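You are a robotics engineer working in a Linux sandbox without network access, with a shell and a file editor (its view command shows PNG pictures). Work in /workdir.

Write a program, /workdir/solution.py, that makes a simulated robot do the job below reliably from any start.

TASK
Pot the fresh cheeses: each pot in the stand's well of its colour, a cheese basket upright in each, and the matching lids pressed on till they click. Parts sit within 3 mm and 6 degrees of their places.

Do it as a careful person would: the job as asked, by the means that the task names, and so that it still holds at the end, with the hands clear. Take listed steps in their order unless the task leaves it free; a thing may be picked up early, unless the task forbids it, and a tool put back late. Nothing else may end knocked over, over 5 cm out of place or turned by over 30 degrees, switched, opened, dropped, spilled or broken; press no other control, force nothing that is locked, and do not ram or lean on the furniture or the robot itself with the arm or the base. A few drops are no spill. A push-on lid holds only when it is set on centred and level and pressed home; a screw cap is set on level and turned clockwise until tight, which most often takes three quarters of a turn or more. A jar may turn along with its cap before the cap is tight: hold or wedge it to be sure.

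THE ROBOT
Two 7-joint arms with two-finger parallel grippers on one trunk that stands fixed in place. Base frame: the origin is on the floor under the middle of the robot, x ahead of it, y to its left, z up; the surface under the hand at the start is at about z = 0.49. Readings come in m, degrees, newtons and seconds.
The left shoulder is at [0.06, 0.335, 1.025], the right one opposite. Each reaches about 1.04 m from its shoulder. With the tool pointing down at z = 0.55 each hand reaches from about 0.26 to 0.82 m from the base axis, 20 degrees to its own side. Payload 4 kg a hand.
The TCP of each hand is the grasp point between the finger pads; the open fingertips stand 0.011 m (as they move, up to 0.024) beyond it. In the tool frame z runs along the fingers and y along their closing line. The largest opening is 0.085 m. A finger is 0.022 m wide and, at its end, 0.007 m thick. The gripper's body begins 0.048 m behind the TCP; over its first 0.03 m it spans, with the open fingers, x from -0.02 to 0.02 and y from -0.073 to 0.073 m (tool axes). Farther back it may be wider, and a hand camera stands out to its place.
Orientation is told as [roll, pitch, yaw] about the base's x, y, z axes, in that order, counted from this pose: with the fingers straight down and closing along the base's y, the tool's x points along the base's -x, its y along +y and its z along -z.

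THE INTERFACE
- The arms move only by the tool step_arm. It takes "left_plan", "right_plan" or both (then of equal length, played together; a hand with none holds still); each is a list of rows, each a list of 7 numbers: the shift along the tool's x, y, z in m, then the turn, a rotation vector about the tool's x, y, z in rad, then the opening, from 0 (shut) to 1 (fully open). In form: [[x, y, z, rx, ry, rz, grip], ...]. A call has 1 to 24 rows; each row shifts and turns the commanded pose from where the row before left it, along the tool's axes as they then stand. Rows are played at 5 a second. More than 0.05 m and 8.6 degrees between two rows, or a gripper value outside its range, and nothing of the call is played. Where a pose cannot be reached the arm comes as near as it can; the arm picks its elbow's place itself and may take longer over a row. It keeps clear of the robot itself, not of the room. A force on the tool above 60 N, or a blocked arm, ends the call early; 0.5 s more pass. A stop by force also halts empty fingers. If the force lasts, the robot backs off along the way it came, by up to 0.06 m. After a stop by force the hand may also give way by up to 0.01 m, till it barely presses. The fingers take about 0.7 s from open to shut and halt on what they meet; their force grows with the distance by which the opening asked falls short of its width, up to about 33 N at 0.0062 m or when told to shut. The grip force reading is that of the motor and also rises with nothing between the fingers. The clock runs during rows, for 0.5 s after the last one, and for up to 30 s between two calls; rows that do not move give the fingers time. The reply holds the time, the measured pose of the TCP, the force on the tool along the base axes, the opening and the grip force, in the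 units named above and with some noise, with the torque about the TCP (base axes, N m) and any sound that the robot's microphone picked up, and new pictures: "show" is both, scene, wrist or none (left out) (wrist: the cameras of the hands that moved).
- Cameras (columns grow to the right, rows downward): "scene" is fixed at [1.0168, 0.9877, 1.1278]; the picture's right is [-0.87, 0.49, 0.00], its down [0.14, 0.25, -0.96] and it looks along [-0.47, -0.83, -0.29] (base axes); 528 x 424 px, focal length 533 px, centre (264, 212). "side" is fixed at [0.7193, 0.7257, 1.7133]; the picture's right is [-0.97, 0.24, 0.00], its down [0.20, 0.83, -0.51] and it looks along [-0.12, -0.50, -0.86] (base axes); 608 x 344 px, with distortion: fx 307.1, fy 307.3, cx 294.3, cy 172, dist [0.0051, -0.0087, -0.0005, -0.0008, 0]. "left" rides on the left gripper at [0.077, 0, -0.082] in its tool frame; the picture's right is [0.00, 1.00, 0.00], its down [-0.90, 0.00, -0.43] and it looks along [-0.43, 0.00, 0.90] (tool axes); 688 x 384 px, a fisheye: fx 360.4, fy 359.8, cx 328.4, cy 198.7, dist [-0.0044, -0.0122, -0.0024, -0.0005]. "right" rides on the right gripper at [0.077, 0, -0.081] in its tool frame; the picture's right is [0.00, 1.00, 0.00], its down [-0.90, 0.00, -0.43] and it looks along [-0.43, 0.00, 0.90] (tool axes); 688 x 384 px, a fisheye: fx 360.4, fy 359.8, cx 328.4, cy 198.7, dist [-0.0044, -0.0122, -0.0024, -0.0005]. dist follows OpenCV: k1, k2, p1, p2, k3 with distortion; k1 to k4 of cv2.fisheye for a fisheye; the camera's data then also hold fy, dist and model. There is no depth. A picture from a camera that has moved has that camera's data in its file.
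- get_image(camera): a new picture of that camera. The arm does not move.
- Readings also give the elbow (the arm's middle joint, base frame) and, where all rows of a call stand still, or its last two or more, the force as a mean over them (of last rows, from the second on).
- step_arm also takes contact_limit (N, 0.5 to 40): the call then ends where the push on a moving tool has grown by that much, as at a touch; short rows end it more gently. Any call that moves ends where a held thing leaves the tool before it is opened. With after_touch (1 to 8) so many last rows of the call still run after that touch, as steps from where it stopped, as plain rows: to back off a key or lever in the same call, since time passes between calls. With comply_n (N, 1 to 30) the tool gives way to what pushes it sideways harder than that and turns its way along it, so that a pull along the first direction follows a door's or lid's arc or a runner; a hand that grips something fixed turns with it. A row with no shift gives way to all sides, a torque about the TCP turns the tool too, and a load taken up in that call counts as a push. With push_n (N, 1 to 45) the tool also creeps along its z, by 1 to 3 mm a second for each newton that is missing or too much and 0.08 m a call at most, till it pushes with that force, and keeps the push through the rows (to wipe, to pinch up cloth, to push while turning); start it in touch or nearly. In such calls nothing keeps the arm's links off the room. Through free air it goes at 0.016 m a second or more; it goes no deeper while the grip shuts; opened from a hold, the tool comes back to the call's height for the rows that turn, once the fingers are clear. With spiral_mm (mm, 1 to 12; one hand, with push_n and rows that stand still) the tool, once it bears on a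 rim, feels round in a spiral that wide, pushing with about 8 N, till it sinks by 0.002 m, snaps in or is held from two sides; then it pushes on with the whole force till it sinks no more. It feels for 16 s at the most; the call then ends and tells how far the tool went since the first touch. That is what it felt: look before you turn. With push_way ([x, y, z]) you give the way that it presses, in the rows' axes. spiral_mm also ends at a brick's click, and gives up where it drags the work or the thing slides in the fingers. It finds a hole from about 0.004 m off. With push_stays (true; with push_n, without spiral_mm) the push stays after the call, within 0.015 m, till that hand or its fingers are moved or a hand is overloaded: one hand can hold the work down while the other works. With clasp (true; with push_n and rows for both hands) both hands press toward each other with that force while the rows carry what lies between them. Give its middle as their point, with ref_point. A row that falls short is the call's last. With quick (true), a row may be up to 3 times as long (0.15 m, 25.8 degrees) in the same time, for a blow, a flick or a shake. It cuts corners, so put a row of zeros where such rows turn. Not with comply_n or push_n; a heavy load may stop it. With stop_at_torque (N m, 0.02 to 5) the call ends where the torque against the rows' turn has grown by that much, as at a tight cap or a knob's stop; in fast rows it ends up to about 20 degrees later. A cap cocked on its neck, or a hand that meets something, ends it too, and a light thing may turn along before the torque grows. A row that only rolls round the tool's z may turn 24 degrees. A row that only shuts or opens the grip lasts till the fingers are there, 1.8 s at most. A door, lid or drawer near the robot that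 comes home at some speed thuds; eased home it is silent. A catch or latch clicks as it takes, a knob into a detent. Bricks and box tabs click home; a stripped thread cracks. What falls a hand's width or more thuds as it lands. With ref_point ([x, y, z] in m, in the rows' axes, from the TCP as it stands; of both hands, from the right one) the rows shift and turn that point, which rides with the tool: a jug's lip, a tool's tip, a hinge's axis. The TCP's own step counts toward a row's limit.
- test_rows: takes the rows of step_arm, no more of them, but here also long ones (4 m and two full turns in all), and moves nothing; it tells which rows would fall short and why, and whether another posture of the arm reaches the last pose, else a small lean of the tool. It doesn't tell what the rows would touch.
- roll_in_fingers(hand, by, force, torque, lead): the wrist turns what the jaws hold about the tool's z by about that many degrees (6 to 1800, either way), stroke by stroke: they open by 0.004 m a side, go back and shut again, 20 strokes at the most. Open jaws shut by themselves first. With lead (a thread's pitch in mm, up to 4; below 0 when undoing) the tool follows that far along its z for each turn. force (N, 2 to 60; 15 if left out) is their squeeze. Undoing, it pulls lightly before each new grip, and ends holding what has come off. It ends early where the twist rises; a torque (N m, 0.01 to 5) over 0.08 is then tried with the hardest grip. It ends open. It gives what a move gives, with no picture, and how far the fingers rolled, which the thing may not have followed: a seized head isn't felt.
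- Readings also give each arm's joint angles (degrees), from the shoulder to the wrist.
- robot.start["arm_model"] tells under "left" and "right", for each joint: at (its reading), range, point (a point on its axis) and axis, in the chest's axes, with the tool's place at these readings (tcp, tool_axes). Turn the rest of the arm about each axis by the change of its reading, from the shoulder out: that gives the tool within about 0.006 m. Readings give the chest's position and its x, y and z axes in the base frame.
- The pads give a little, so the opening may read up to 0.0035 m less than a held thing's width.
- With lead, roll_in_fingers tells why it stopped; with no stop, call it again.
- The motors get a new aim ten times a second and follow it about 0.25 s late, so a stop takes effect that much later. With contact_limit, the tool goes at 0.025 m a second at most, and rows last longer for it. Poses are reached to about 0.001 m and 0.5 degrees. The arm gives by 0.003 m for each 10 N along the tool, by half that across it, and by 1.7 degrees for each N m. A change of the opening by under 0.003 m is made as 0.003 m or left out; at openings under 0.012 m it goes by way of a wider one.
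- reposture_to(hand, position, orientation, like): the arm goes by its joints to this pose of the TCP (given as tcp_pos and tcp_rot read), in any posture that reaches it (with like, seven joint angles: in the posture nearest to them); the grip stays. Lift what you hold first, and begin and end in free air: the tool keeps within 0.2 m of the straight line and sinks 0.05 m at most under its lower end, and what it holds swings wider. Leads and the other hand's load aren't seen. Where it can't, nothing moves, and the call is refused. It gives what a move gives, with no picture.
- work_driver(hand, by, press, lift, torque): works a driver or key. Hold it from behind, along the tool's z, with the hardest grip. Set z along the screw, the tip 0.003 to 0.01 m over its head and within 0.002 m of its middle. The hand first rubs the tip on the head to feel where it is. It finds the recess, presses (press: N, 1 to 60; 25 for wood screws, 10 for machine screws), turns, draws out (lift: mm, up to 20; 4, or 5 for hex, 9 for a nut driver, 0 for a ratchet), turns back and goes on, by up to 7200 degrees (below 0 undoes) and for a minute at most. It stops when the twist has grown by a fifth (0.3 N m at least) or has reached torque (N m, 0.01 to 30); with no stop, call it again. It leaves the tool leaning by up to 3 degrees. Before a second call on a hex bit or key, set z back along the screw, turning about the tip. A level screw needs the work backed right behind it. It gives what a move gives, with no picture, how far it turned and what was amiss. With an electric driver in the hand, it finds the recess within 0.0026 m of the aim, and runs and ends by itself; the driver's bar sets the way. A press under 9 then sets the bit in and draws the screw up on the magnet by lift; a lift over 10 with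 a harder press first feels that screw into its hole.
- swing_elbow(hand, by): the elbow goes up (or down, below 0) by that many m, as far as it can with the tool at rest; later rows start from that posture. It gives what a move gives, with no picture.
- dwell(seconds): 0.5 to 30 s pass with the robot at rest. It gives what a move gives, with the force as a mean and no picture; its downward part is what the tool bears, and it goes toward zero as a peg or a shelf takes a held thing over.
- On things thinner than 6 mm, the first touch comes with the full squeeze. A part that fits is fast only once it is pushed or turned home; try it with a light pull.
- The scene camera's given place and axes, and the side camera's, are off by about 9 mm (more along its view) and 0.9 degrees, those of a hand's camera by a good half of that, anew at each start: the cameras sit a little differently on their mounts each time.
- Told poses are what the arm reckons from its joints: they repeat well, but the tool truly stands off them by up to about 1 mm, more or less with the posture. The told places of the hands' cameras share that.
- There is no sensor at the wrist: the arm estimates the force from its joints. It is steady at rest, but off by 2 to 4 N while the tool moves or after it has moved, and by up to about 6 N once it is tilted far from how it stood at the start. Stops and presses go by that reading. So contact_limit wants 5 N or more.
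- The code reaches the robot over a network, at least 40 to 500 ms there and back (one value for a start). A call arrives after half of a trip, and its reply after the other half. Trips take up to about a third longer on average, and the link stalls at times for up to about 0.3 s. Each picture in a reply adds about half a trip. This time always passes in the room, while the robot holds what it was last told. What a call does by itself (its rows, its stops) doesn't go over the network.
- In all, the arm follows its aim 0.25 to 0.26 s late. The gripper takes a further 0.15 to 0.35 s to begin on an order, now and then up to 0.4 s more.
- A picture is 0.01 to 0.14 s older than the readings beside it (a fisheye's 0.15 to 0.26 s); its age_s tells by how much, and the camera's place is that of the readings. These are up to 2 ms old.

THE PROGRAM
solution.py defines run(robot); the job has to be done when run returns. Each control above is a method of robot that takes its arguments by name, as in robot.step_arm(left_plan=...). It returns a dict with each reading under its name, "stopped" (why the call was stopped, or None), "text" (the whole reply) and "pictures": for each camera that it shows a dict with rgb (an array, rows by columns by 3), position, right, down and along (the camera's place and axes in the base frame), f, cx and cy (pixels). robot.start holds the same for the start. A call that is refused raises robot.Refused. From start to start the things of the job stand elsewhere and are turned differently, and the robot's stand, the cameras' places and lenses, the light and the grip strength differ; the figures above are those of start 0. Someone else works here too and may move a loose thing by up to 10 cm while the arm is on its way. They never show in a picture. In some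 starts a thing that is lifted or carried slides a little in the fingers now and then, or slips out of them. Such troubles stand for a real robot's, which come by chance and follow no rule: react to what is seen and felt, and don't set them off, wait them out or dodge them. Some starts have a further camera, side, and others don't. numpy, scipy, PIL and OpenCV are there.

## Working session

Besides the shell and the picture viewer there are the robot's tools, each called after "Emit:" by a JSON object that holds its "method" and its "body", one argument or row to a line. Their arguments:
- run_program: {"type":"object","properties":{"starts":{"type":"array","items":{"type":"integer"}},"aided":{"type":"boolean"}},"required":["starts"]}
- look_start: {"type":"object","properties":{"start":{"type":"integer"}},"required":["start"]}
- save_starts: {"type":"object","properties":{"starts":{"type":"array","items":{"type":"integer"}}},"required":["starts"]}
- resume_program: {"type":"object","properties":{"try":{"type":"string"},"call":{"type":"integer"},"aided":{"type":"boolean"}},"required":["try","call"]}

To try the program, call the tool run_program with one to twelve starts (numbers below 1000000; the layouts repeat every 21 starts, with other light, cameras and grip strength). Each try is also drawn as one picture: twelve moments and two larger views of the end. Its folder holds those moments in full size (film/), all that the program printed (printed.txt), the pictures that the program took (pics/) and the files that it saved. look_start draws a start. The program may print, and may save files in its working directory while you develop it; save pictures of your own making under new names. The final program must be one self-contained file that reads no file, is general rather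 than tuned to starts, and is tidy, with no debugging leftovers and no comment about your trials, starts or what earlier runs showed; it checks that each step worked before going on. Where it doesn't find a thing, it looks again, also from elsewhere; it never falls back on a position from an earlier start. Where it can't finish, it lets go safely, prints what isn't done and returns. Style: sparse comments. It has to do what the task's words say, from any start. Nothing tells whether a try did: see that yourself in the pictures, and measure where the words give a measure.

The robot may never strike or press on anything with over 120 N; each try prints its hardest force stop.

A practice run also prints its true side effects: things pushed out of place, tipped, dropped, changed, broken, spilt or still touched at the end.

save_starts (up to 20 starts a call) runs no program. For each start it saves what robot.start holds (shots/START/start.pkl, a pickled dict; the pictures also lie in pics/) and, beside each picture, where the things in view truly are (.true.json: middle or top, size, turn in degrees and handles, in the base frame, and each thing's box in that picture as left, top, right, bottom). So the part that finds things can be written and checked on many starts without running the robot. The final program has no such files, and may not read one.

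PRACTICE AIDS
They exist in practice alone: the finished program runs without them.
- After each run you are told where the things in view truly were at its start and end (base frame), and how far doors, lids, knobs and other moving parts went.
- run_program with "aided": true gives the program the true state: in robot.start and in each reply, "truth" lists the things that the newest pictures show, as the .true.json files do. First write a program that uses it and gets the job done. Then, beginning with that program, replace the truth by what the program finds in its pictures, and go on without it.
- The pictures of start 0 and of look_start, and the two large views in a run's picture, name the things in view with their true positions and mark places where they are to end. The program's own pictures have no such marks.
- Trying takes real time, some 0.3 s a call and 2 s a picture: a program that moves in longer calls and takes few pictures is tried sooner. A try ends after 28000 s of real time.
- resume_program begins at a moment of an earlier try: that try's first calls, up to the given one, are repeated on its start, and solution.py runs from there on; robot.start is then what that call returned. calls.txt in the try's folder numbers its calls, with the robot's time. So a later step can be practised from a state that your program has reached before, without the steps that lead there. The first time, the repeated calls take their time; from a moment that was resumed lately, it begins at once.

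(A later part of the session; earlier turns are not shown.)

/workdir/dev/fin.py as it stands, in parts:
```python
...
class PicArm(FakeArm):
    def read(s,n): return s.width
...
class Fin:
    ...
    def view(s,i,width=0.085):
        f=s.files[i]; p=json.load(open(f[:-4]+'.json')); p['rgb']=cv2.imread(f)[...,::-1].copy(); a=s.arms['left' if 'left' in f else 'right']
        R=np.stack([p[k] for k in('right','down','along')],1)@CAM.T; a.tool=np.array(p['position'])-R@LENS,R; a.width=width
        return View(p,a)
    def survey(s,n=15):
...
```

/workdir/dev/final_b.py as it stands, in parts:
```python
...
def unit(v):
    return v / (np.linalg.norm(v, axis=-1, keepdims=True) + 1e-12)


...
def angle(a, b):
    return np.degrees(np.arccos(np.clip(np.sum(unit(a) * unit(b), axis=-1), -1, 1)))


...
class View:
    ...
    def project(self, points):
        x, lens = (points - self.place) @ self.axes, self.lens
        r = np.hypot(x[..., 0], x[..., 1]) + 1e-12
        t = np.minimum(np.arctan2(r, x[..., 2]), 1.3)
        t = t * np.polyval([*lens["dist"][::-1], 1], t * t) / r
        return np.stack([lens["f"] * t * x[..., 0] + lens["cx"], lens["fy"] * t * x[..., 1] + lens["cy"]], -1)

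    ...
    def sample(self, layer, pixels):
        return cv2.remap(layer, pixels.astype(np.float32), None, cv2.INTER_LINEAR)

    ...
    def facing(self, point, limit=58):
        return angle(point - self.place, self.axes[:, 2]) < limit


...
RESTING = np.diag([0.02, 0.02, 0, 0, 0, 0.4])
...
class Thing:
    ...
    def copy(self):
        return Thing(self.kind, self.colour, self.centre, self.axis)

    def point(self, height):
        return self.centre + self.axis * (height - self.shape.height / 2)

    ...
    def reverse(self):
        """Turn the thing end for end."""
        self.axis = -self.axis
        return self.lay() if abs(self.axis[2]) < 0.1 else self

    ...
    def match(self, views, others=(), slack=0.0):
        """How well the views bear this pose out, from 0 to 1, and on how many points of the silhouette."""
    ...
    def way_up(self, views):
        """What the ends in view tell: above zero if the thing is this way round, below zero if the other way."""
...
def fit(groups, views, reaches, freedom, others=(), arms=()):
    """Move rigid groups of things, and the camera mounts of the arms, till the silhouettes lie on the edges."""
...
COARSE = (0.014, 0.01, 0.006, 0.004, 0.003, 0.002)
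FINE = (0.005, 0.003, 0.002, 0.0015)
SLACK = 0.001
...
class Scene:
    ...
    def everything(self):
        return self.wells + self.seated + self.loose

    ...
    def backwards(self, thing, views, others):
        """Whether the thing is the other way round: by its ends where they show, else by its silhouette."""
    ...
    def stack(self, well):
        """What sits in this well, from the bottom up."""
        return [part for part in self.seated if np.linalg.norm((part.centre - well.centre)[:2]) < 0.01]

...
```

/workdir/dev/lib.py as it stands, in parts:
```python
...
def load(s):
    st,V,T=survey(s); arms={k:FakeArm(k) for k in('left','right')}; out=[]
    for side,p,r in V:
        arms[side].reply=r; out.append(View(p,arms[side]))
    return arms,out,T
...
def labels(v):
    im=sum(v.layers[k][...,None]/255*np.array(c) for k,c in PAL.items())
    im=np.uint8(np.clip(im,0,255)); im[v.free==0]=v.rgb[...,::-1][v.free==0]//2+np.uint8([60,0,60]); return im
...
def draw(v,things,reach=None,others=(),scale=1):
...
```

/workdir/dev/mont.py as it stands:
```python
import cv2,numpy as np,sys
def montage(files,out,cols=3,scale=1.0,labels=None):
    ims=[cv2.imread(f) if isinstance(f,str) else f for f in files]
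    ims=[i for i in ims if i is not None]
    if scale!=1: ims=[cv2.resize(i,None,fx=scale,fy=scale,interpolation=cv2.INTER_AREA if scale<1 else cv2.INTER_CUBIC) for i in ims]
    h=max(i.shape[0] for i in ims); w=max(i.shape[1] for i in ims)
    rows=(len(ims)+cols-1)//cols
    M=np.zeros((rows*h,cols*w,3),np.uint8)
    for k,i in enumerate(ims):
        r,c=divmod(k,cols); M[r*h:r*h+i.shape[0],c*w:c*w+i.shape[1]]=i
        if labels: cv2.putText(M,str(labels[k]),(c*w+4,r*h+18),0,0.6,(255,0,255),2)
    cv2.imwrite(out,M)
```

View /workdir/v/a.png

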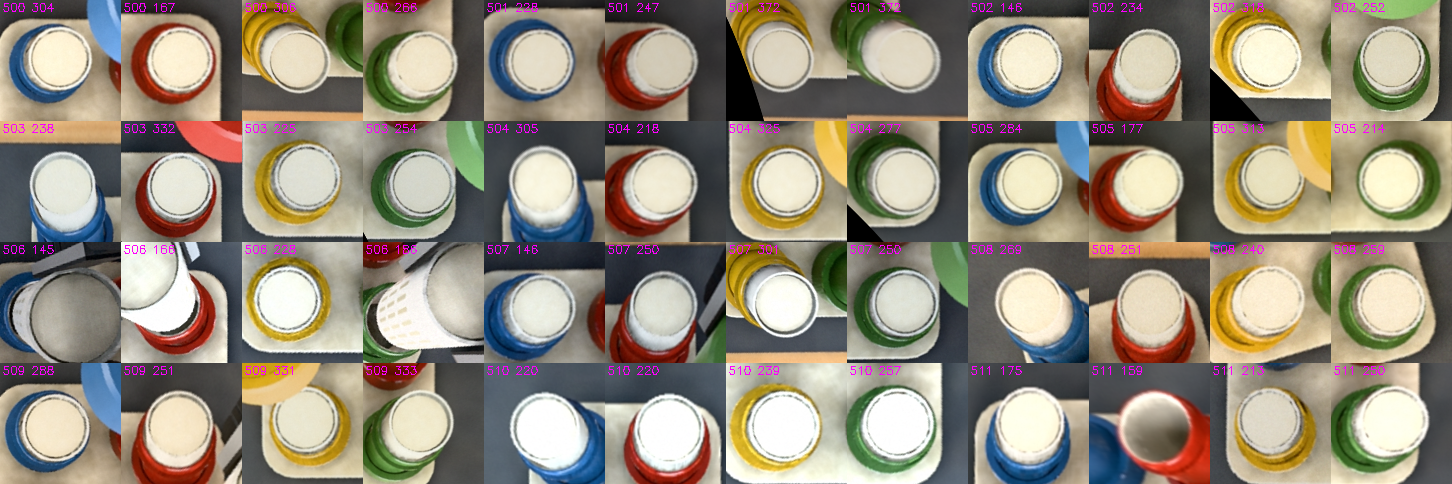

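Emit:
{"method": "run_program", "body": {
  "starts": [512,513,514,515,516,517,518,519,520,521,522,523]
}}

```text
start 512: the program ran to its end; ended at 481 s after 305 calls; force stops 0; side effects: none; picture: runs/021_start512/film.png
truly, at the start (base frame, m): pot stand middle [0.66, 0.13, 0.798], turned -90.0 degrees; red cheese pot middle [0.566, 0.283, 0.809], turned -45.0 degrees; cheese basket middle [0.515, 0.44, 0.813], turned -142.0 degrees; blue cheese pot middle [0.595, -0.025, 0.809], turned -90.0 degrees; cheese basket middle [0.613, -0.106, 0.813], turned 73.0 degrees; green cheese pot middle [0.754, -0.028, 0.809], turned -40.0 degrees; cheese basket middle [0.731, -0.114, 0.813], turned -24.0 degrees; yellow cheese pot middle [0.774, 0.281, 0.809], turned 16.0 degrees; cheese basket middle [0.756, 0.357, 0.813], turned -87.0 degrees; red pot lid middle [0.739, -0.214, 0.795], turned -71.0 degrees; blue pot lid middle [0.773, 0.522, 0.791], turned -149.0 degrees; green pot lid middle [0.683, 0.517, 0.793], turned -176.0 degrees; yellow pot lid middle [0.564, -0.277, 0.789], turned -20.0 degrees; black work board middle [0.65, 0.13, 0.777], turned -90.0 degrees
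truly, at the end (base frame, m): pot stand middle [0.66, 0.13, 0.798], turned -90.0 degrees; red cheese pot middle [0.616, 0.177, 0.823], turned -167.0 degrees; cheese basket middle [0.707, 0.177, 0.831], turned 157.0 degrees; blue cheese pot middle [0.615, 0.081, 0.823], turned 20.0 degrees; cheese basket middle [0.615, 0.081, 0.831], turned 163.0 degrees; green cheese pot middle [0.707, 0.177, 0.823], turned -100.0 degrees; cheese basket middle [0.708, 0.081, 0.831], turned 29.0 degrees; yellow cheese pot middle [0.707, 0.081, 0.823], turned -25.0 degrees; cheese basket middle [0.616, 0.178, 0.831], turned -118.0 degrees; red pot lid middle [0.616, 0.177, 0.853], turned -1.0 degrees; blue pot lid middle [0.615, 0.081, 0.853], turned 82.0 degrees; green pot lid middle [0.707, 0.177, 0.853], turned 104.0 degrees; yellow pot lid middle [0.707, 0.081, 0.853], turned -81.0 degrees
Looking again: the red pot is not where it was
All four cheeses are potted.

start 513: the program ran to its end; ended at 420 s after 280 calls; force stops 0; side effects: none; picture: runs/021_start513/film.png
truly, at the start (base frame, m): pot stand middle [0.66, 0.13, 0.798], turned -90.0 degrees; red cheese pot middle [0.52, 0.316, 0.809], turned -136.0 degrees; cheese basket middle [0.507, 0.444, 0.813], turned -161.0 degrees; blue cheese pot middle [0.595, -0.025, 0.809], turned -90.0 degrees; cheese basket middle [0.595, -0.11, 0.813], turned -90.0 degrees; green cheese pot middle [0.71, -0.025, 0.809], turned -90.0 degrees; cheese basket middle [0.669, -0.219, 0.813], turned 47.0 degrees; yellow cheese pot middle [0.71, 0.285, 0.809], turned -90.0 degrees; cheese basket middle [0.79, 0.252, 0.813], turned 170.0 degrees; red pot lid middle [0.758, -0.23, 0.795], turned 146.0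 degrees; blue pot lid middle [0.683, 0.485, 0.795], turned -89.0 degrees; green pot lid middle [0.59, 0.458, 0.795], turned 180.0 degrees; yellow pot lid middle [0.563, -0.28, 0.788], turned 17.0 degrees; black work board middle [0.65, 0.13, 0.777], turned -90.0 degrees
truly, at the end (base frame, m): pot stand middle [0.66, 0.13, 0.798], turned -90.0 degrees; red cheese pot middle [0.615, 0.178, 0.823], turned -135.0 degrees; cheese basket middle [0.707, 0.178, 0.831], turned 138.0 degrees; blue cheese pot middle [0.614, 0.083, 0.823], turned -120.0 degrees; cheese basket middle [0.616, 0.178, 0.831], turned -89.0 degrees; green cheese pot middle [0.707, 0.177, 0.823], turned -120.0 degrees; cheese basket middle [0.708, 0.082, 0.831], turned 100.0 degrees; yellow cheese pot middle [0.707, 0.082, 0.823], turned -110.0 degrees; cheese basket middle [0.614, 0.083, 0.831], turned 120.0 degrees; red pot lid middle [0.615, 0.178, 0.853], turned 176.0 degrees; blue pot lid middle [0.614, 0.083, 0.853], turned -89.0 degrees; green pot lid middle [0.707, 0.177, 0.853], turned 120.0 degrees; yellow pot lid middle [0.707, 0.082, 0.853], turned 107.0 degrees
All four cheeses are potted.

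start 514: the program ran to its end; ended at 638 s after 397 calls; force stops 0; side effects: none; picture: runs/021_start514/film.png
truly, at the start (base frame, m): pot stand middle [0.61, 0.23, 0.798], turned -90.0 degrees; red cheese pot middle [0.403, 0.333, 0.797], turned -80.0 degrees; cheese basket middle [0.522, 0.491, 0.813], turned -7.0 degrees; blue cheese pot middle [0.529, 0.042, 0.809], turned 167.0 degrees; cheese basket middle [0.547, -0.082, 0.813], turned 83.0 degrees; green cheese pot middle [0.77, 0.172, 0.803], turned 114.0 degrees; cheese basket middle [0.73, -0.048, 0.813], turned -87.0 degrees; yellow cheese pot middle [0.636, 0.507, 0.809], turned -65.0 degrees; cheese basket middle [0.812, 0.424, 0.792], turned 91.0 degrees; red pot lid middle [0.728, -0.125, 0.795], turned -158.0 degrees; blue pot lid middle [0.69, 0.603, 0.795], turned -53.0 degrees; green pot lid middle [0.54, 0.558, 0.795], turned 180.0 degrees; yellow pot lid middle [0.524, -0.169, 0.79], turned 10.0 degrees; black work board middle [0.6, 0.23, 0.777], turned -90.0 degrees
truly, at the end (base frame, m): pot stand middle [0.61, 0.23, 0.798], turned -90.0 degrees; red cheese pot middle [0.565, 0.278, 0.823], turned 45.0 degrees; cheese basket middle [0.565, 0.183, 0.831], turned -69.0 degrees; blue cheese pot middle [0.565, 0.183, 0.823], turned -142.0 degrees; cheese basket middle [0.658, 0.278, 0.831], turned 21.0 degrees; green cheese pot middle [0.658, 0.278, 0.823], turned -64.0 degrees; cheese basket middle [0.657, 0.182, 0.831], turned -132.0 degrees; yellow cheese pot middle [0.657, 0.182, 0.823], turned -156.0 degrees; cheese basket middle [0.566, 0.278, 0.831], turned -117.0 degrees; red pot lid middle [0.565, 0.278, 0.853], turned -97.0 degrees; blue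 pot lid middle [0.565, 0.183, 0.853], turned -153.0 degrees; green pot lid middle [0.658, 0.278, 0.853], turned 116.0 degrees; yellow pot lid middle [0.657, 0.182, 0.853], turned 101.0 degrees; black work board middle [0.6, 0.23, 0.777], turned -90.0 degrees
Looking again: the basket is not where it was
Looking again: the right arm was stopped: stopped in row 6 (right hand): the held thing left the tool; the commanded pose is now the measured one
Looking again: something new lies next to the blue lid
All four cheeses are potted.

start 515: the program ran to its end; ended at 735 s after 376 calls; force stops 0; side effects: none; picture: runs/021_start515/film.png
truly, at the start (base frame, m): pot stand middle [0.573, 0.14, 0.798], turned -85.0 degrees; red cheese pot middle [0.473, 0.311, 0.809], turned -69.0 degrees; cheese basket middle [0.607, 0.434, 0.813], turned -14.0 degrees; blue cheese pot middle [0.535, -0.099, 0.809], turned -80.0 degrees; cheese basket middle [0.549, -0.28, 0.799], turned -107.0 degrees; green cheese pot middle [0.798, 0.181, 0.797], turned 69.0 degrees; cheese basket middle [0.617, -0.109, 0.813], turned 45.0 degrees; yellow cheese pot middle [0.74, 0.321, 0.809], turned -111.0 degrees; cheese basket middle [0.614, 0.339, 0.813], turned 51.0 degrees; red pot lid middle [0.72, -0.196, 0.795], turned 146.0 degrees; blue pot lid middle [0.7, 0.442, 0.795], turned -38.0 degrees; green pot lid middle [0.44, 0.433, 0.791], turned -48.0 degrees; yellow pot lid middle [0.536, -0.18, 0.795], turned 79.0 degrees; black work board middle [0.601, 0.126, 0.777], turned -91.0 degrees
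truly, at the end (base frame, m): pot stand middle [0.573, 0.14, 0.798], turned -85.0 degrees; red cheese pot middle [0.525, 0.185, 0.823], turned 71.0 degrees; cheese basket middle [0.525, 0.185, 0.831], turned -72.0 degrees; blue cheese pot middle [0.532, 0.089, 0.823], turned -119.0 degrees; cheese basket middle [0.616, 0.193, 0.831], turned -129.0 degrees; green cheese pot middle [0.617, 0.192, 0.823], turned 95.0 degrees; cheese basket middle [0.625, 0.097, 0.831], turned 137.0 degrees; yellow cheese pot middle [0.624, 0.097, 0.823], turned -141.0 degrees; cheese basket middle [0.532, 0.089, 0.831], turned -11.0 degrees; red pot lid middle [0.525, 0.185, 0.853], turned -114.0 degrees; blue pot lid middle [0.532, 0.089, 0.853], turned -97.0 degrees; green pot lid middle [0.617, 0.192, 0.853], turned -157.0 degrees; yellow pot lid middle [0.624, 0.097, 0.853], turned 169.0 degrees
Looking again: the green pot is not where it was
Looking again: the green pot is not where it was
Looking again: the green pot did not stay where it was put
Looking again: the green lid does not sit right
All four cheeses are potted.

start 516: the program ran to its end; ended at 526 s after 337 calls; force stops 0; side effects: none; picture: runs/021_start516/film.png
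truly, at the start (base frame, m): pot stand middle [0.61, 0.23, 0.798], turned -90.0 degrees; red cheese pot middle [0.452, 0.382, 0.809], turned -138.0 degrees; cheese basket middle [0.504, 0.559, 0.813], turned 86.0 degrees; blue cheese pot middle [0.545, 0.075, 0.809], turned -90.0 degrees; cheese basket middle [0.484, -0.107, 0.813], turned 25.0 degrees; green cheese pot middle [0.793, 0.17, 0.797], turned -70.0 degrees; cheese basket middle [0.734, -0.082, 0.813], turned -147.0 degrees; yellow cheese pot middle [0.612, 0.385, 0.809], turned 54.0 degrees; cheese basket middle [0.747, 0.401, 0.813], turned -88.0 degrees; red pot lid middle [0.612, -0.067, 0.795], turned -179.0 degrees; blue pot lid middle [0.671, 0.608, 0.795], turned 124.0 degrees; green pot lid middle [0.462, 0.481, 0.795], turned -64.0 degrees; yellow pot lid middle [0.597, -0.17, 0.79], turned 56.0 degrees; black work board middle [0.6, 0.23, 0.777], turned -90.0 degrees
truly, at the end (base frame, m): pot stand middle [0.61, 0.23, 0.798], turned -90.0 degrees; red cheese pot middle [0.565, 0.277, 0.823], turned 3.0 degrees; cheese basket middle [0.564, 0.277, 0.831], turned 84.0 degrees; blue cheese pot middle [0.566, 0.182, 0.823], turned -92.0 degrees; cheese basket middle [0.658, 0.278, 0.831], turned -33.0 degrees; green cheese pot middle [0.658, 0.277, 0.823], turned 138.0 degrees; cheese basket middle [0.658, 0.182, 0.831], turned -158.0 degrees; yellow cheese pot middle [0.657, 0.182, 0.823], turned 84.0 degrees; cheese basket middle [0.566, 0.181, 0.831], turned -120.0 degrees; red pot lid middle [0.565, 0.277, 0.853], turned -180.0 degrees; blue pot lid middle [0.566, 0.182, 0.853], turned -26.0 degrees; green pot lid middle [0.658, 0.277, 0.853], turned -53.0 degrees; yellow pot lid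 middle [0.657, 0.182, 0.853], turned 17.0 degrees; black work board middle [0.6, 0.23, 0.777], turned -90.0 degrees
Looking again: the yellow pot is not where it was
All four cheeses are potted.

start 517: the program ran to its end; ended at 573 s after 360 calls; force stops 0; side effects: none; picture: runs/021_start517/film.png
truly, at the start (base frame, m): pot stand middle [0.66, 0.23, 0.798], turned -90.0 degrees; red cheese pot middle [0.544, 0.382, 0.809], turned 1.0 degrees; cheese basket middle [0.624, 0.558, 0.813], turned 8.0 degrees; blue cheese pot middle [0.595, 0.075, 0.809], turned -90.0 degrees; cheese basket middle [0.595, -0.01, 0.813], turned -90.0 degrees; green cheese pot middle [0.797, 0.074, 0.809], turned -92.0 degrees; cheese basket middle [0.71, -0.01, 0.813], turned -90.0 degrees; yellow cheese pot middle [0.672, 0.387, 0.809], turned -106.0 degrees; cheese basket middle [0.752, 0.462, 0.813], turned -174.0 degrees; red pot lid middle [0.726, -0.079, 0.795], turned -91.0 degrees; blue pot lid middle [0.78, 0.612, 0.791], turned 34.0 degrees; green pot lid middle [0.488, 0.501, 0.792], turned 120.0 degrees; yellow pot lid middle [0.611, -0.131, 0.795], turned 19.0 degrees; black work board middle [0.65, 0.23, 0.777], turned -90.0 degrees
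truly, at the end (base frame, m): pot stand middle [0.66, 0.23, 0.798], turned -90.0 degrees; red cheese pot middle [0.616, 0.278, 0.823], turned 64.0 degrees; cheese basket middle [0.707, 0.277, 0.831], turned 59.0 degrees; blue cheese pot middle [0.615, 0.181, 0.823], turned -30.0 degrees; cheese basket middle [0.616, 0.277, 0.831], turned -152.0 degrees; green cheese pot middle [0.707, 0.277, 0.823], turned -118.0 degrees; cheese basket middle [0.615, 0.181, 0.831], turned -108.0 degrees; yellow cheese pot middle [0.707, 0.182, 0.823], turned 175.0 degrees; cheese basket middle [0.707, 0.183, 0.831], turned 129.0 degrees; red pot lid middle [0.616, 0.278, 0.853], turned -140.0 degrees; blue pot lid middle [0.615, 0.181, 0.853], turned -84.0 degrees; green pot lid middle [0.707, 0.277, 0.853], turned 10.0 degrees; yellow pot lid middle [0.707, 0.182, 0.853], turned -1.0 degrees
Looking again: the red pot is not where it was
Looking again: the left arm was stopped: stopped in row 5 (left hand): the held thing left the tool; the commanded pose is now the measured one
Looking again: the left arm was stopped: stopped in row 5 (left hand): the held thing left the tool; the commanded pose is now the measured one
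Looking again: the left arm was stopped: stopped in row 5 (left hand): the held thing left the tool; the commanded pose is now the measured one
All four cheeses are potted.

start 518: the program ran to its end; ended at 603 s after 337 calls; force stops 0; side effects: none; picture: runs/021_start518/film.png
truly, at the start (base frame, m): pot stand middle [0.66, 0.18, 0.798], turned -90.0 degrees; red cheese pot middle [0.512, 0.294, 0.809], turned -23.0 degrees; cheese basket middle [0.595, 0.42, 0.813], turned -90.0 degrees; blue cheese pot middle [0.595, 0.025, 0.809], turned -90.0 degrees; cheese basket middle [0.605, -0.051, 0.813], turned 38.0 degrees; green cheese pot middle [0.699, 0.04, 0.809], turned -88.0 degrees; cheese basket middle [0.719, -0.11, 0.813], turned 123.0 degrees; yellow cheese pot middle [0.694, 0.348, 0.809], turned 87.0 degrees; cheese basket middle [0.86, 0.398, 0.792], turned -93.0 degrees; red pot lid middle [0.739, -0.214, 0.791], turned -108.0 degrees; blue pot lid middle [0.651, 0.551, 0.795], turned -111.0 degrees; green pot lid middle [0.49, 0.502, 0.792], turned -98.0 degrees; yellow pot lid middle [0.643, -0.22, 0.79], turned 62.0 degrees; black work board middle [0.65, 0.18, 0.777], turned -90.0 degrees
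truly, at the end (base frame, m): pot stand middle [0.661, 0.18, 0.798], turned -90.0 degrees; red cheese pot middle [0.616, 0.228, 0.823], turned -115.0 degrees; cheese basket middle [0.616, 0.227, 0.831], turned -91.0 degrees; blue cheese pot middle [0.615, 0.131, 0.823], turned -120.0 degrees; cheese basket middle [0.616, 0.131, 0.831], turned 38.0 degrees; green cheese pot middle [0.708, 0.227, 0.823], turned -140.0 degrees; cheese basket middle [0.709, 0.227, 0.831], turned 92.0 degrees; yellow cheese pot middle [0.707, 0.131, 0.823], turned 26.0 degrees; cheese basket middle [0.706, 0.131, 0.831], turned -33.0 degrees; red pot lid middle [0.616, 0.228, 0.853], turned 3.0 degrees; blue pot lid middle [0.615, 0.131, 0.853], turned -170.0 degrees; green pot lid middle [0.708, 0.227, 0.853], turned -38.0 degrees; yellow pot lid middle [0.707, 0.131, 0.853], turned 33.0 degrees
Looking again: the basket is not where it was
All four cheeses are potted.

start 519: the program ran to its end; ended at 496 s after 323 calls; force stops 0; side effects: none; picture: runs/021_start519/film.png
truly, at the start (base frame, m): pot stand middle [0.61, 0.18, 0.798], turned -90.0 degrees; red cheese pot middle [0.505, 0.344, 0.809], turned 151.0 degrees; cheese basket middle [0.475, 0.464, 0.813], turned 94.0 degrees; blue cheese pot middle [0.532, 0.013, 0.809], turned 75.0 degrees; cheese basket middle [0.551, -0.076, 0.813], turned 153.0 degrees; green cheese pot middle [0.71, 0.024, 0.809], turned -89.0 degrees; cheese basket middle [0.722, -0.104, 0.813], turned -179.0 degrees; yellow cheese pot middle [0.77, 0.214, 0.803], turned -58.0 degrees; cheese basket middle [0.654, 0.32, 0.813], turned -165.0 degrees; red pot lid middle [0.731, -0.177, 0.795], turned 93.0 degrees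; blue pot lid middle [0.67, 0.57, 0.792], turned 179.0 degrees; green pot lid middle [0.746, 0.505, 0.795], turned 85.0 degrees; yellow pot lid middle [0.509, -0.171, 0.795], turned -37.0 degrees; black work board middle [0.6, 0.18, 0.777], turned -90.0 degrees
truly, at the end (base frame, m): pot stand middle [0.61, 0.18, 0.798], turned -90.0 degrees; red cheese pot middle [0.565, 0.228, 0.823], turned -158.0 degrees; cheese basket middle [0.658, 0.228, 0.831], turned 105.0 degrees; blue cheese pot middle [0.565, 0.132, 0.823], turned 35.0 degrees; cheese basket middle [0.566, 0.228, 0.831], turned 93.0 degrees; green cheese pot middle [0.657, 0.228, 0.823], turned -149.0 degrees; cheese basket middle [0.655, 0.131, 0.831], turned -178.0 degrees; yellow cheese pot middle [0.656, 0.131, 0.823], turned -125.0 degrees; cheese basket middle [0.566, 0.132, 0.831], turned 135.0 degrees; red pot lid middle [0.565, 0.228, 0.853], turned -166.0 degrees; blue pot lid middle [0.565, 0.132, 0.853], turned 64.0 degrees; green pot lid middle [0.657, 0.228, 0.853], turned 5.0 degrees; yellow pot lid middle [0.656, 0.131, 0.853], turned -7.0 degrees
Looking again: the basket is not where it was
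All four cheeses are potted.

start 520: the program ran to its end; ended at 509 s after 282 calls; force stops 0; side effects: none; picture: runs/021_start520/film.png
truly, at the start (base frame, m): pot stand middle [0.61, 0.18, 0.798], turned -90.0 degrees; red cheese pot middle [0.545, 0.335, 0.809], turned -90.0 degrees; cheese basket middle [0.666, 0.503, 0.813], turned 146.0 degrees; blue cheese pot middle [0.552, -0.234, 0.795], turned -85.0 degrees; cheese basket middle [0.471, -0.185, 0.813], turned -166.0 degrees; green cheese pot middle [0.66, 0.025, 0.809], turned -90.0 degrees; cheese basket middle [0.741, -0.173, 0.813], turned -6.0 degrees; yellow cheese pot middle [0.66, 0.335, 0.809], turned -90.0 degrees; cheese basket middle [0.65, 0.408, 0.813], turned 5.0 degrees; red pot lid middle [0.734, -0.084, 0.795], turned 24.0 degrees; blue pot lid middle [0.748, 0.48, 0.795], turned -104.0 degrees; green pot lid middle [0.508, 0.424, 0.795], turned 39.0 degrees; yellow pot lid middle [0.523, -0.064, 0.795], turned -160.0 degrees; black work board middle [0.6, 0.18, 0.777], turned -90.0 degrees
truly, at the end (base frame, m): pot stand middle [0.61, 0.18, 0.798], turned -90.0 degrees; red cheese pot middle [0.565, 0.228, 0.823], turned -179.0 degrees; cheese basket middle [0.566, 0.229, 0.831], turned 87.0 degrees; blue cheese pot middle [0.565, 0.133, 0.823], turned -35.0 degrees; cheese basket middle [0.657, 0.229, 0.831], turned -137.0 degrees; green cheese pot middle [0.657, 0.228, 0.823], turned -115.0 degrees; cheese basket middle [0.657, 0.131, 0.831], turned 47.0 degrees; yellow cheese pot middle [0.657, 0.131, 0.823], turned 117.0 degrees; cheese basket middle [0.565, 0.133, 0.831], turned -52.0 degrees; red pot lid middle [0.565, 0.228,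 0.853], turned 54.0 degrees; blue pot lid middle [0.565, 0.133, 0.853], turned 146.0 degrees; green pot lid middle [0.657, 0.228, 0.853], turned 39.0 degrees; yellow pot lid middle [0.657, 0.131, 0.853], turned 140.0 degrees
All four cheeses are potted.

start 521: the program ran to its end; ended at 593 s after 326 calls; force stops 0; side effects: none; picture: runs/021_start521/film.png
truly, at the start (base frame, m): pot stand middle [0.66, 0.13, 0.798], turned -90.0 degrees; red cheese pot middle [0.501, 0.235, 0.809], turned -155.0 degrees; cheese basket middle [0.6, 0.355, 0.813], turned 124.0 degrees; blue cheese pot middle [0.581, -0.025, 0.809], turned 159.0 degrees; cheese basket middle [0.616, -0.124, 0.813], turned 8.0 degrees; green cheese pot middle [0.773, -0.027, 0.809], turned -107.0 degrees; cheese basket middle [0.737, -0.125, 0.813], turned 42.0 degrees; yellow cheese pot middle [0.714, 0.343, 0.809], turned -152.0 degrees; cheese basket middle [0.859, 0.363, 0.792], turned 89.0 degrees; red pot lid middle [0.717, -0.261, 0.792], turned 28.0 degrees; blue pot lid middle [0.701, 0.492, 0.795], turned 85.0 degrees; green pot lid middle [0.795, 0.467, 0.795], turned 45.0 degrees; yellow pot lid middle [0.534, -0.184, 0.795], turned -79.0 degrees; black work board middle [0.65, 0.13, 0.777], turned -90.0 degrees
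truly, at the end (base frame, m): pot stand middle [0.661, 0.13, 0.798], turned -90.0 degrees; red cheese pot middle [0.615, 0.178, 0.823], turned -105.0 degrees; cheese basket middle [0.615, 0.082, 0.831], turned 63.0 degrees; blue cheese pot middle [0.615, 0.082, 0.823], turned 148.0 degrees; cheese basket middle [0.616, 0.179, 0.831], turned -16.0 degrees; green cheese pot middle [0.708, 0.178, 0.823], turned -167.0 degrees; cheese basket middle [0.707, 0.081, 0.831], turned 91.0 degrees; yellow cheese pot middle [0.707, 0.081, 0.823], turned 107.0 degrees; cheese basket middle [0.708, 0.178, 0.831], turned -177.0 degrees; red pot lid middle [0.615, 0.178, 0.853], turned 150.0 degrees; blue pot lid middle [0.615, 0.082, 0.853], turned -35.0 degrees; green pot lid middle [0.708, 0.178, 0.853], turned -46.0 degrees; yellow pot lid middle [0.707, 0.081, 0.853], turned -54.0 degrees
All four cheeses are potted.

start 522: the program ran to its end; ended at 687 s after 353 calls; force stops 0; side effects: none; picture: runs/021_start522/film.png
truly, at the start (base frame, m): pot stand middle [0.66, 0.13, 0.798], turned -90.0 degrees; red cheese pot middle [0.458, 0.25, 0.797], turned 71.0 degrees; cheese basket middle [0.636, 0.379, 0.813], turned 179.0 degrees; blue cheese pot middle [0.595, -0.025, 0.809], turned -90.0 degrees; cheese basket middle [0.596, -0.314, 0.792], turned 1.0 degrees; green cheese pot middle [0.819, -0.02, 0.803], turned -19.0 degrees; cheese basket middle [0.703, -0.174, 0.813], turned 162.0 degrees; yellow cheese pot middle [0.71, 0.285, 0.809], turned -90.0 degrees; cheese basket middle [0.78, 0.349, 0.813], turned 98.0 degrees; red pot lid middle [0.789, -0.13, 0.795], turned -5.0 degrees; blue pot lid middle [0.532, 0.364, 0.795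], turned -162.0 degrees; green pot lid middle [0.756, 0.487, 0.795], turned 58.0 degrees; yellow pot lid middle [0.57, -0.18, 0.795], turned -1.0 degrees; black work board middle [0.65, 0.13, 0.777], turned -90.0 degrees
truly, at the end (base frame, m): pot stand middle [0.661, 0.129, 0.798], turned -90.0 degrees; red cheese pot middle [0.616, 0.178, 0.823], turned -118.0 degrees; cheese basket middle [0.616, 0.178, 0.831], turned 121.0 degrees; blue cheese pot middle [0.615, 0.081, 0.823], turned -40.0 degrees; cheese basket middle [0.707, 0.177, 0.831], turned -128.0 degrees; green cheese pot middle [0.707, 0.177, 0.823], turned 130.0 degrees; cheese basket middle [0.706, 0.08, 0.831], turned -150.0 degrees; yellow cheese pot middle [0.707, 0.08, 0.823], turned -140.0 degrees; cheese basket middle [0.615, 0.081, 0.831], turned 40.0 degrees; red pot lid middle [0.616, 0.178, 0.853], turned 35.0 degrees; blue pot lid middle [0.615, 0.081, 0.853], turned -162.0 degrees; green pot lid middle [0.707, 0.177, 0.853], turned -23.0 degrees; yellow pot lid middle [0.707, 0.08, 0.853], turned -11.0 degrees
Looking again: the yellow pot is not where it was
All four cheeses are potted.

start 523: the program ran to its end; ended at 473 s after 309 calls; force stops 0; side effects: none; picture: runs/021_start523/film.png
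truly, at the start (base frame, m): pot stand middle [0.66, 0.28, 0.798], turned -90.0 degrees; red cheese pot middle [0.518, 0.481, 0.809], turned 111.0 degrees; cheese basket middle [0.655, 0.537, 0.813], turned 33.0 degrees; blue cheese pot middle [0.595, 0.125, 0.809], turned -90.0 degrees; cheese basket middle [0.643, 0.047, 0.813], turned 67.0 degrees; green cheese pot middle [0.732, 0.127, 0.809], turned -34.0 degrees; cheese basket middle [0.862, -0.029, 0.792], turned -92.0 degrees; yellow cheese pot middle [0.674, 0.427, 0.809], turned -88.0 degrees; cheese basket middle [0.746, 0.475, 0.813], turned 168.0 degrees; red pot lid middle [0.687, -0.092, 0.795], turned -177.0 degrees; blue pot lid middle [0.793, 0.632, 0.795], turned 136.0 degrees; green pot lid middle [0.552, 0.592, 0.795], turned -18.0 degrees; yellow pot lid middle [0.595, -0.112, 0.792], turned 116.0 degrees; black work board middle [0.65, 0.28, 0.777], turned -90.0 degrees
truly, at the end (base frame, m): pot stand middle [0.66, 0.28, 0.798], turned -90.0 degrees; red cheese pot middle [0.615, 0.327, 0.823], turned 20.0 degrees; cheese basket middle [0.707, 0.232, 0.831], turned 31.0 degrees; blue cheese pot middle [0.616, 0.231, 0.823], turned 39.0 degrees; cheese basket middle [0.615, 0.328, 0.831], turned 5.0 degrees; green cheese pot middle [0.707, 0.328, 0.823], turned -83.0 degrees; cheese basket middle [0.707, 0.329, 0.831], turned -15.0 degrees; yellow cheese pot middle [0.707, 0.232, 0.823], turned -87.0 degrees; cheese basket middle [0.615, 0.232, 0.831], turned 88.0 degrees; red pot lid middle [0.615, 0.327, 0.853], turned 143.0 degrees; blue pot lid middle [0.616, 0.231, 0.853], turned 36.0 degrees; green pot lid middle [0.707, 0.328, 0.853], turned -79.0 degrees; yellow pot lid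 middle [0.707, 0.232, 0.853], turned -164.0 degrees; black work board middle [0.65, 0.28, 0.777], turned -90.0 degrees
All four cheeses are potted.
```

```bash
cd /workdir; cmp solution.py dev/final_b.py && echo same; python3 dev/t27.py 021_; python3 - <<'E'
import sys,glob,os; sys.path.insert(0,'dev')
from mont import *
F=sorted(glob.glob('runs/021_start515/pics/*.png'))[4:]
print(len(F)); F=F[30:78]+F[-40:-16]
montage(F,'v/b.png',8,0.28,[os.path.basename(f)[:5] for f in F])
E
```

```text
same
137
```

View /workdir/v/a.png

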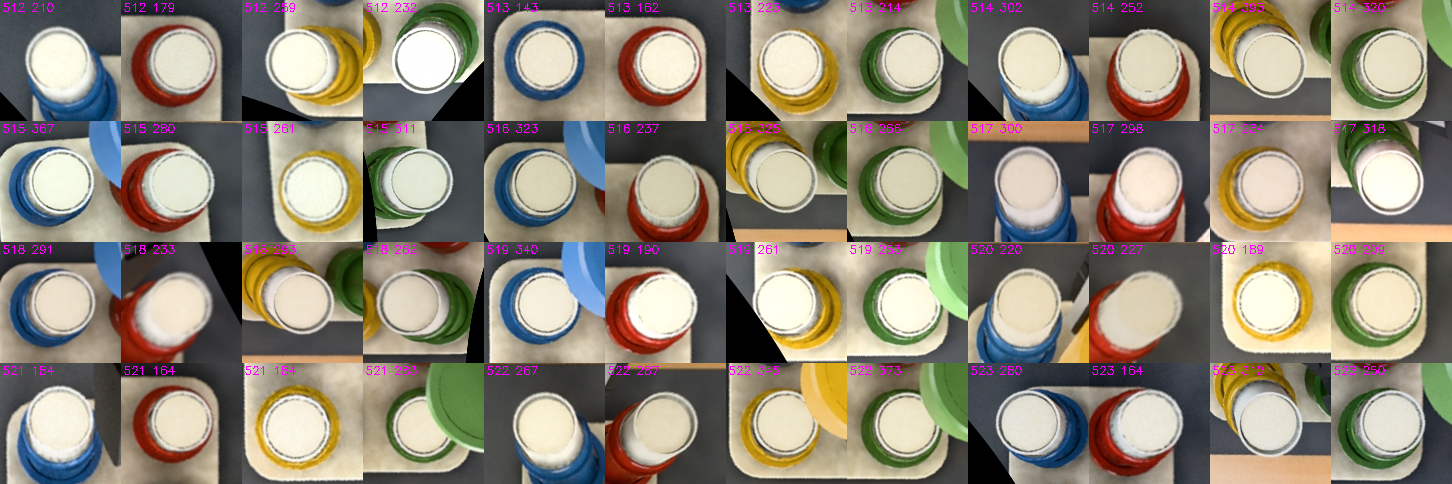

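View /workdir/v/b.png

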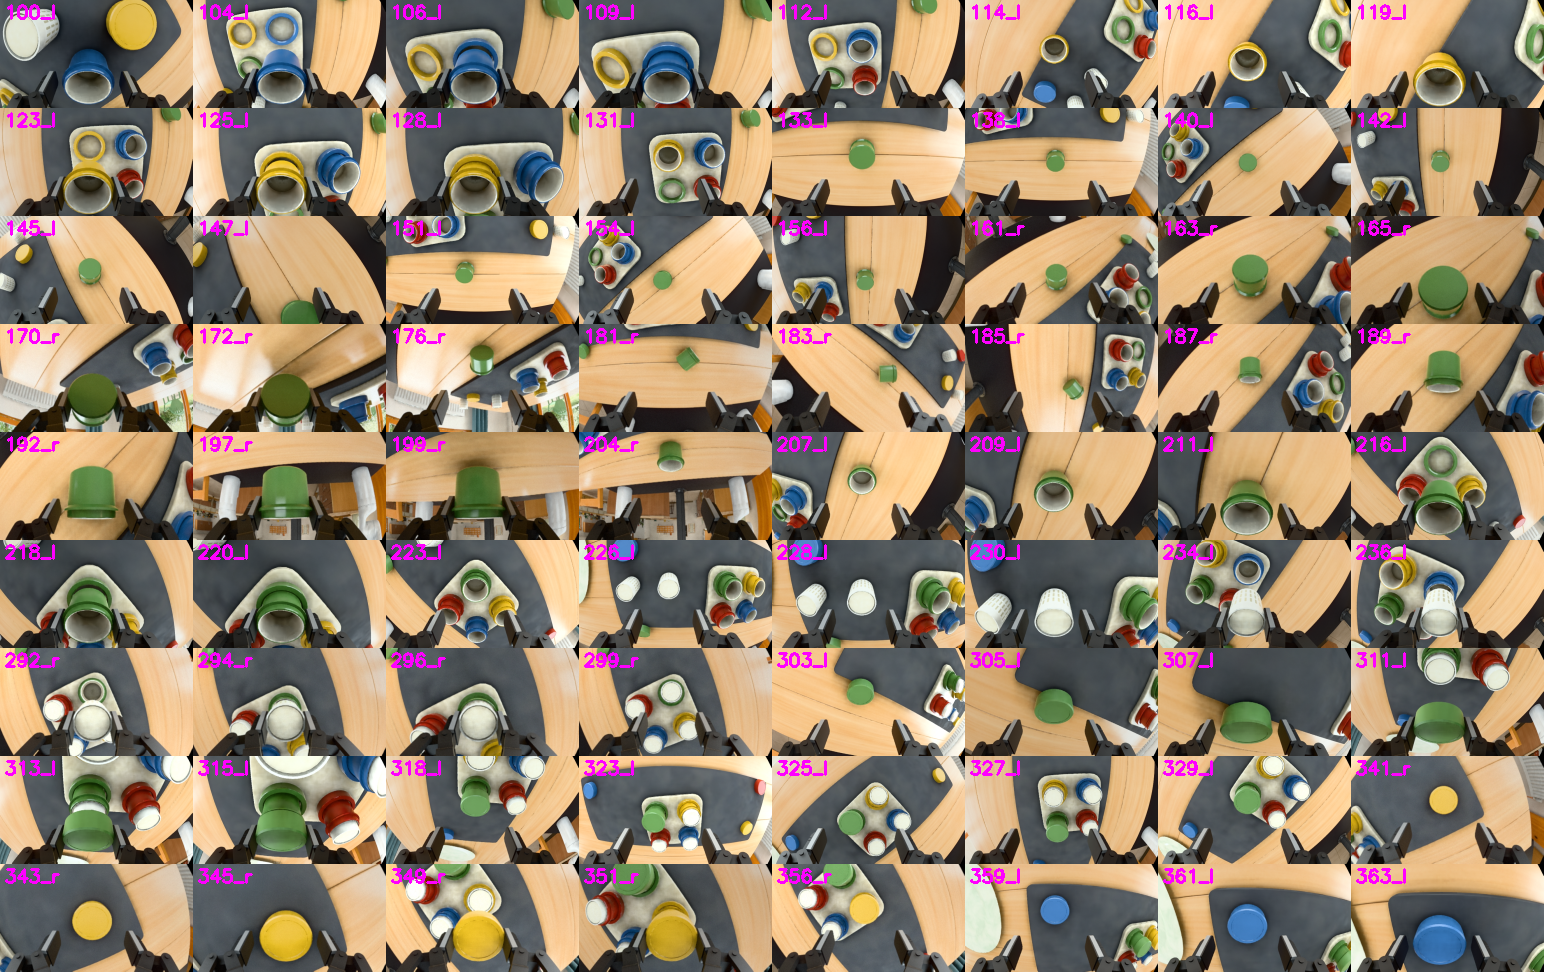

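```bash
cd /workdir; cat > /tmp/q.py <<'E'
exec(open('/workdir/dev/fin.py').read())
r=Fin('021_start515'); N=[i for i in sorted(r.files) if 46<i<72][:8]+[142,145,147,151]
montage([r.files[i] for i in N],'/workdir/v/b.png',4,0.5,N)
for i in (133,145,147): p,R=r.view(i).tool; print(i,p,R[:,2])
sc=r.survey(); print([(t.centre,t.axis,t.settled) for t in sc.loose if str(t)=='green pot'])
E
python3 /tmp/q.py
```

```text
133 [ 0.378 -0.02   0.916] [ 0.002  0.002 -1.   ]
145 [0.418 0.046 0.917] [-0.35  -0.616 -0.706]
147 [0.398 0.012 0.839] [-0.357 -0.612 -0.706]
[(array([0.795, 0.183, 0.797]), array([-0.993,  0.091,  0.074]), np.True_)]
```

View /workdir/v/b.png

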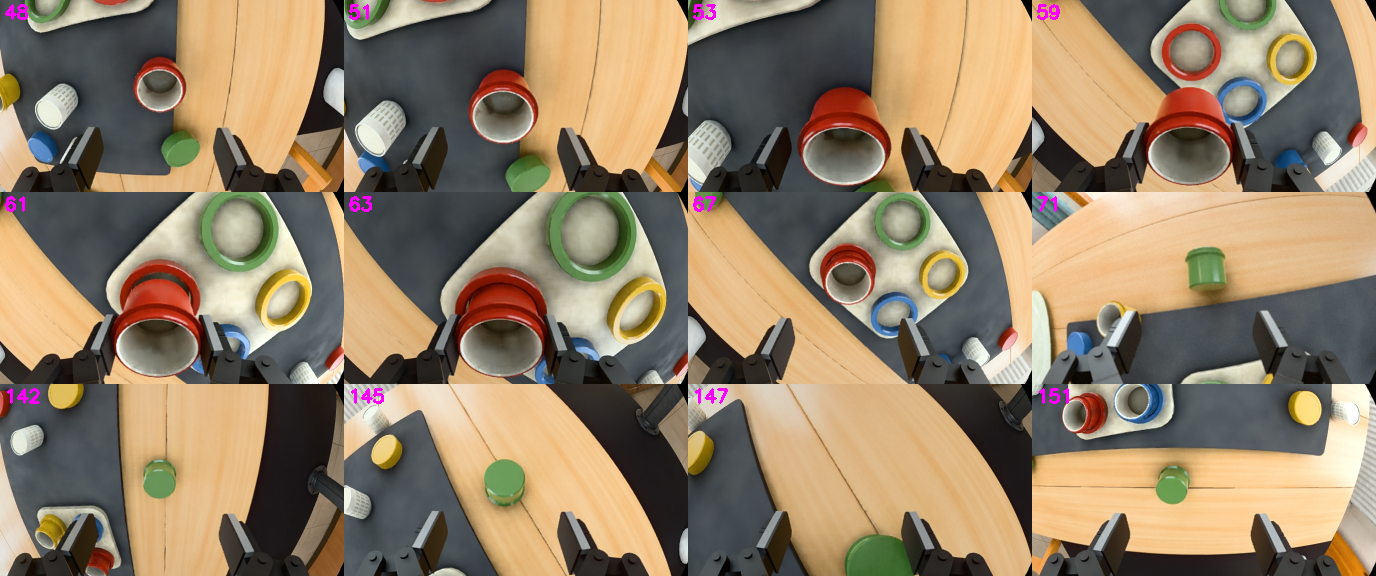

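```bash
cd /workdir; cat > /tmp/q.py <<'E'
exec(open('/workdir/dev/fin.py').read())
r=Fin('021_start515'); sc=r.survey(); t=[t for t in sc.loose if str(t)=='green pot'][0]; O=[o for o in sc.everything() if o is not t]; ims=[]
for i in [i for i in sorted(r.files) if 70<i<78][:2]:
    v=r.view(i,0.078); a=t.copy(); fit([[a]],[v],FINE,RESTING,O); b=a.copy().reverse(); fit([[b]],[v],COARSE[2:3]+FINE,RESTING,O)
    print(i,a.centre,a.match([v],O,SLACK),a.match([v],O),'| reversed',b.centre,b.match([v],O,SLACK),b.match([v],O),a.way_up([v]),sc.backwards(a,[v],O))
    x,y=np.int32(v.project(a.centre)*3); k=170
    ims+=[im[max(y-k,0):y+k,x-k:x+k] for im in (draw(v,[a],.002,O,3),draw(v,[b],.002,O,3),cv2.resize(labels(v),None,fx=3,fy=3))]
montage(ims,'/workdir/v/b.png',3)
V=[r.view(i) for i in sorted(r.files)[1:15]]; b=t.copy().reverse(); fit([[b]],V,COARSE[2:3]+FINE,RESTING,O); print('survey',t.match(V,O,SLACK),t.match(V,O),b.match(V,O,SLACK),b.match(V,O),t.way_up(V))
E
python3 /tmp/q.py | sed 's/np.float64//g'
```

```text
71 [0.796 0.183 0.797] ((0.5378833284031946), 111) ((0.39230392477671233), 111) | reversed [0.796 0.181 0.797] ((0.5185993837173802), 90) ((0.42160727150850463), 90) 0 False
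73 [0.796 0.183 0.797] ((0.49019975590472026), 109) ((0.33071632657747624), 109) | reversed [0.796 0.181 0.797] ((0.4452392605041687), 90) ((0.3107117489798289), 90) 0 False
survey ((0.5730827754685323), 689) ((0.4289567432738387), 689) ((0.6528778056238358), 604) ((0.5257597477255241), 604) -0.5260740820615211
```

View /workdir/v/b.png

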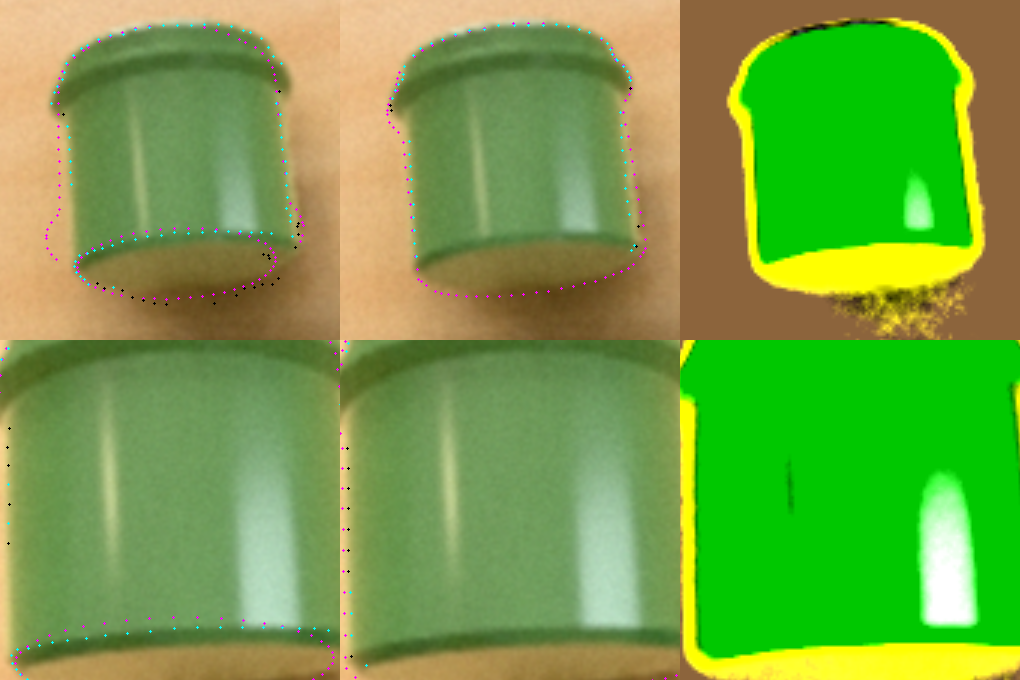

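```bash
cd /workdir; cat > dev/t28.py <<'E'
"""Bead cue for lying pots, in the surveys and the first close views of logged tries."""
exec(open('/workdir/dev/fin.py').read())
def bead(t,view):
    sight=view.place-t.centre
    if not view.facing(t.centre) or abs(unit(sight)@t.axis)>0.75: return None
    across=unit(np.cross(sight,t.axis))*np.r_[-0.033:-0.022:0.0005,0.0225:0.0335:0.0005][:,None]
    pixels=view.project(np.stack([t.point(h)+across for h in(0.0415,0.0085)]))
    if view.sample(view.free,pixels).min()<255: return None
    top,foot=view.sample(view.layers[t.colour],pixels).sum(1)/255*0.5
    return top-foot
LY={18,0,3,6,10,11,12,16,20,17,13,14,1,2,4,5,7,8,9,15,19}
D=sorted(glob.glob('/workdir/runs/01[78]_*')+glob.glob('/workdir/runs/02[01]_*')); D=[d for d in D if int(d[-3:])%21 in(0,6,10,11,12,16,18,20)]
for d in D[int(sys.argv[1])::2]:
    r=Fin(d.split('/')[-1])
    try: sc=r.survey()
    except Exception as e: print(d[-3:],e); continue
    N=sorted(r.files)
    for t in sc.loose:
        if t.kind=='pot' and abs(t.axis[2])<.3:
            far=[b for i in N[1:15] for b in[bead(t,r.view(i))] if b is not None]; close=[]
            for i in N[15:70]:
                p=json.load(open(r.files[i][:-4]+'.json')); ray=t.centre-p['position']
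                if angle(ray,np.array(p['along']))<25 and .12<np.linalg.norm(ray)<.26 and len(close)<2:
                    v=r.view(i,.078); g=t.copy(); fit([[g]],[v],FINE,RESTING)
                    if g.match([v],(),SLACK)[0]>.35: close.append(bead(g,v))
            print(d[-3:],int(d[-3:])%21,t.colour,t.centre.round(2)[:2],t.axis.round(1)[:2],np.round(far,1),[c and round(float(c),1) for c in close],flush=True)
E
(OMP_NUM_THREADS=1 timeout 560 python3 dev/t28.py 0 > /tmp/a0 2>&1 &  OMP_NUM_THREADS=1 timeout 560 python3 dev/t28.py 1 > /tmp/a1 2>&1; wait); sort -k2,2n -k3,3 /tmp/a0 /tmp/a1 | tr -s ' ' | cut -c1-150
```

```text
420 0 yellow [0.79 0.32] [ 1. -0.1] [1.9 2.9 3.9 1.8 2.8 4.1] [3.6, 4.5]
441 0 yellow [0.79 0.32] [ 1. -0.1] [-1.3 3.8 4.1 0.2 -0.3 2.2] [4.9, 5.5]
504 0 yellow [0.79 0.32] [ 1. -0.1] [1.9 2.8 4. 0.5 2. 2.9] [5.3, 6.1]
426 6 green [0.79 0.14] [1. 0.1] [ 2.1 -0.6 2.5 4.8] [1.1, 1.2]
447 6 green [0.79 0.14] [1. 0.1] [-0.4 2.4 2.2 4. 4.1] [0.7, 0.3]
510 6 green [0.79 0.14] [1. 0.1] [1.7 2.9 3.1] [2.2, 3.9]
451 10 red [0.4 0.33] [-1. -0.1] [5.1 4.7 5.2] [5.4, 4.1]
514 10 red [0.4 0.33] [-1. -0.1] [5.9 4.7 4.2 5. ] [5.9, 3.7]
452 11 green [0.8 0.18] [ 1. -0.] [ 1.5 2. 2. -1. 2.4] [2.2, -0.5]
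515 11 green [0.79 0.18] [-1. 0.1] [ 1.3 -0.5 -1.2 -0.6] [-0.3, -1.0]
453 12 green [0.79 0.17] [1. 0.] [ 0.9 -1. 2.6 3.8] [5.3, 2.7]
516 12 green [0.79 0.17] [1. 0.] [2. 0.7 2.1 4.2] [3.1, 3.0]
459 18 red [0.46 0.25] [-1. 0.] [4.9 6.1 4.9] [2.0, 0.9]
501 18 red [0.46 0.25] [-1. 0.] [5.3 4.6 5. 4.7] [1.8, 0.2]
522 18 red [0.46 0.25] [-1. 0.] [5.4 4.5 5.2] [2.2, -0.3]
503 20 yellow [0.8 0.23] [1. 0.] [2.8 1. 3.8 3.3] [3.7, 5.3]
```

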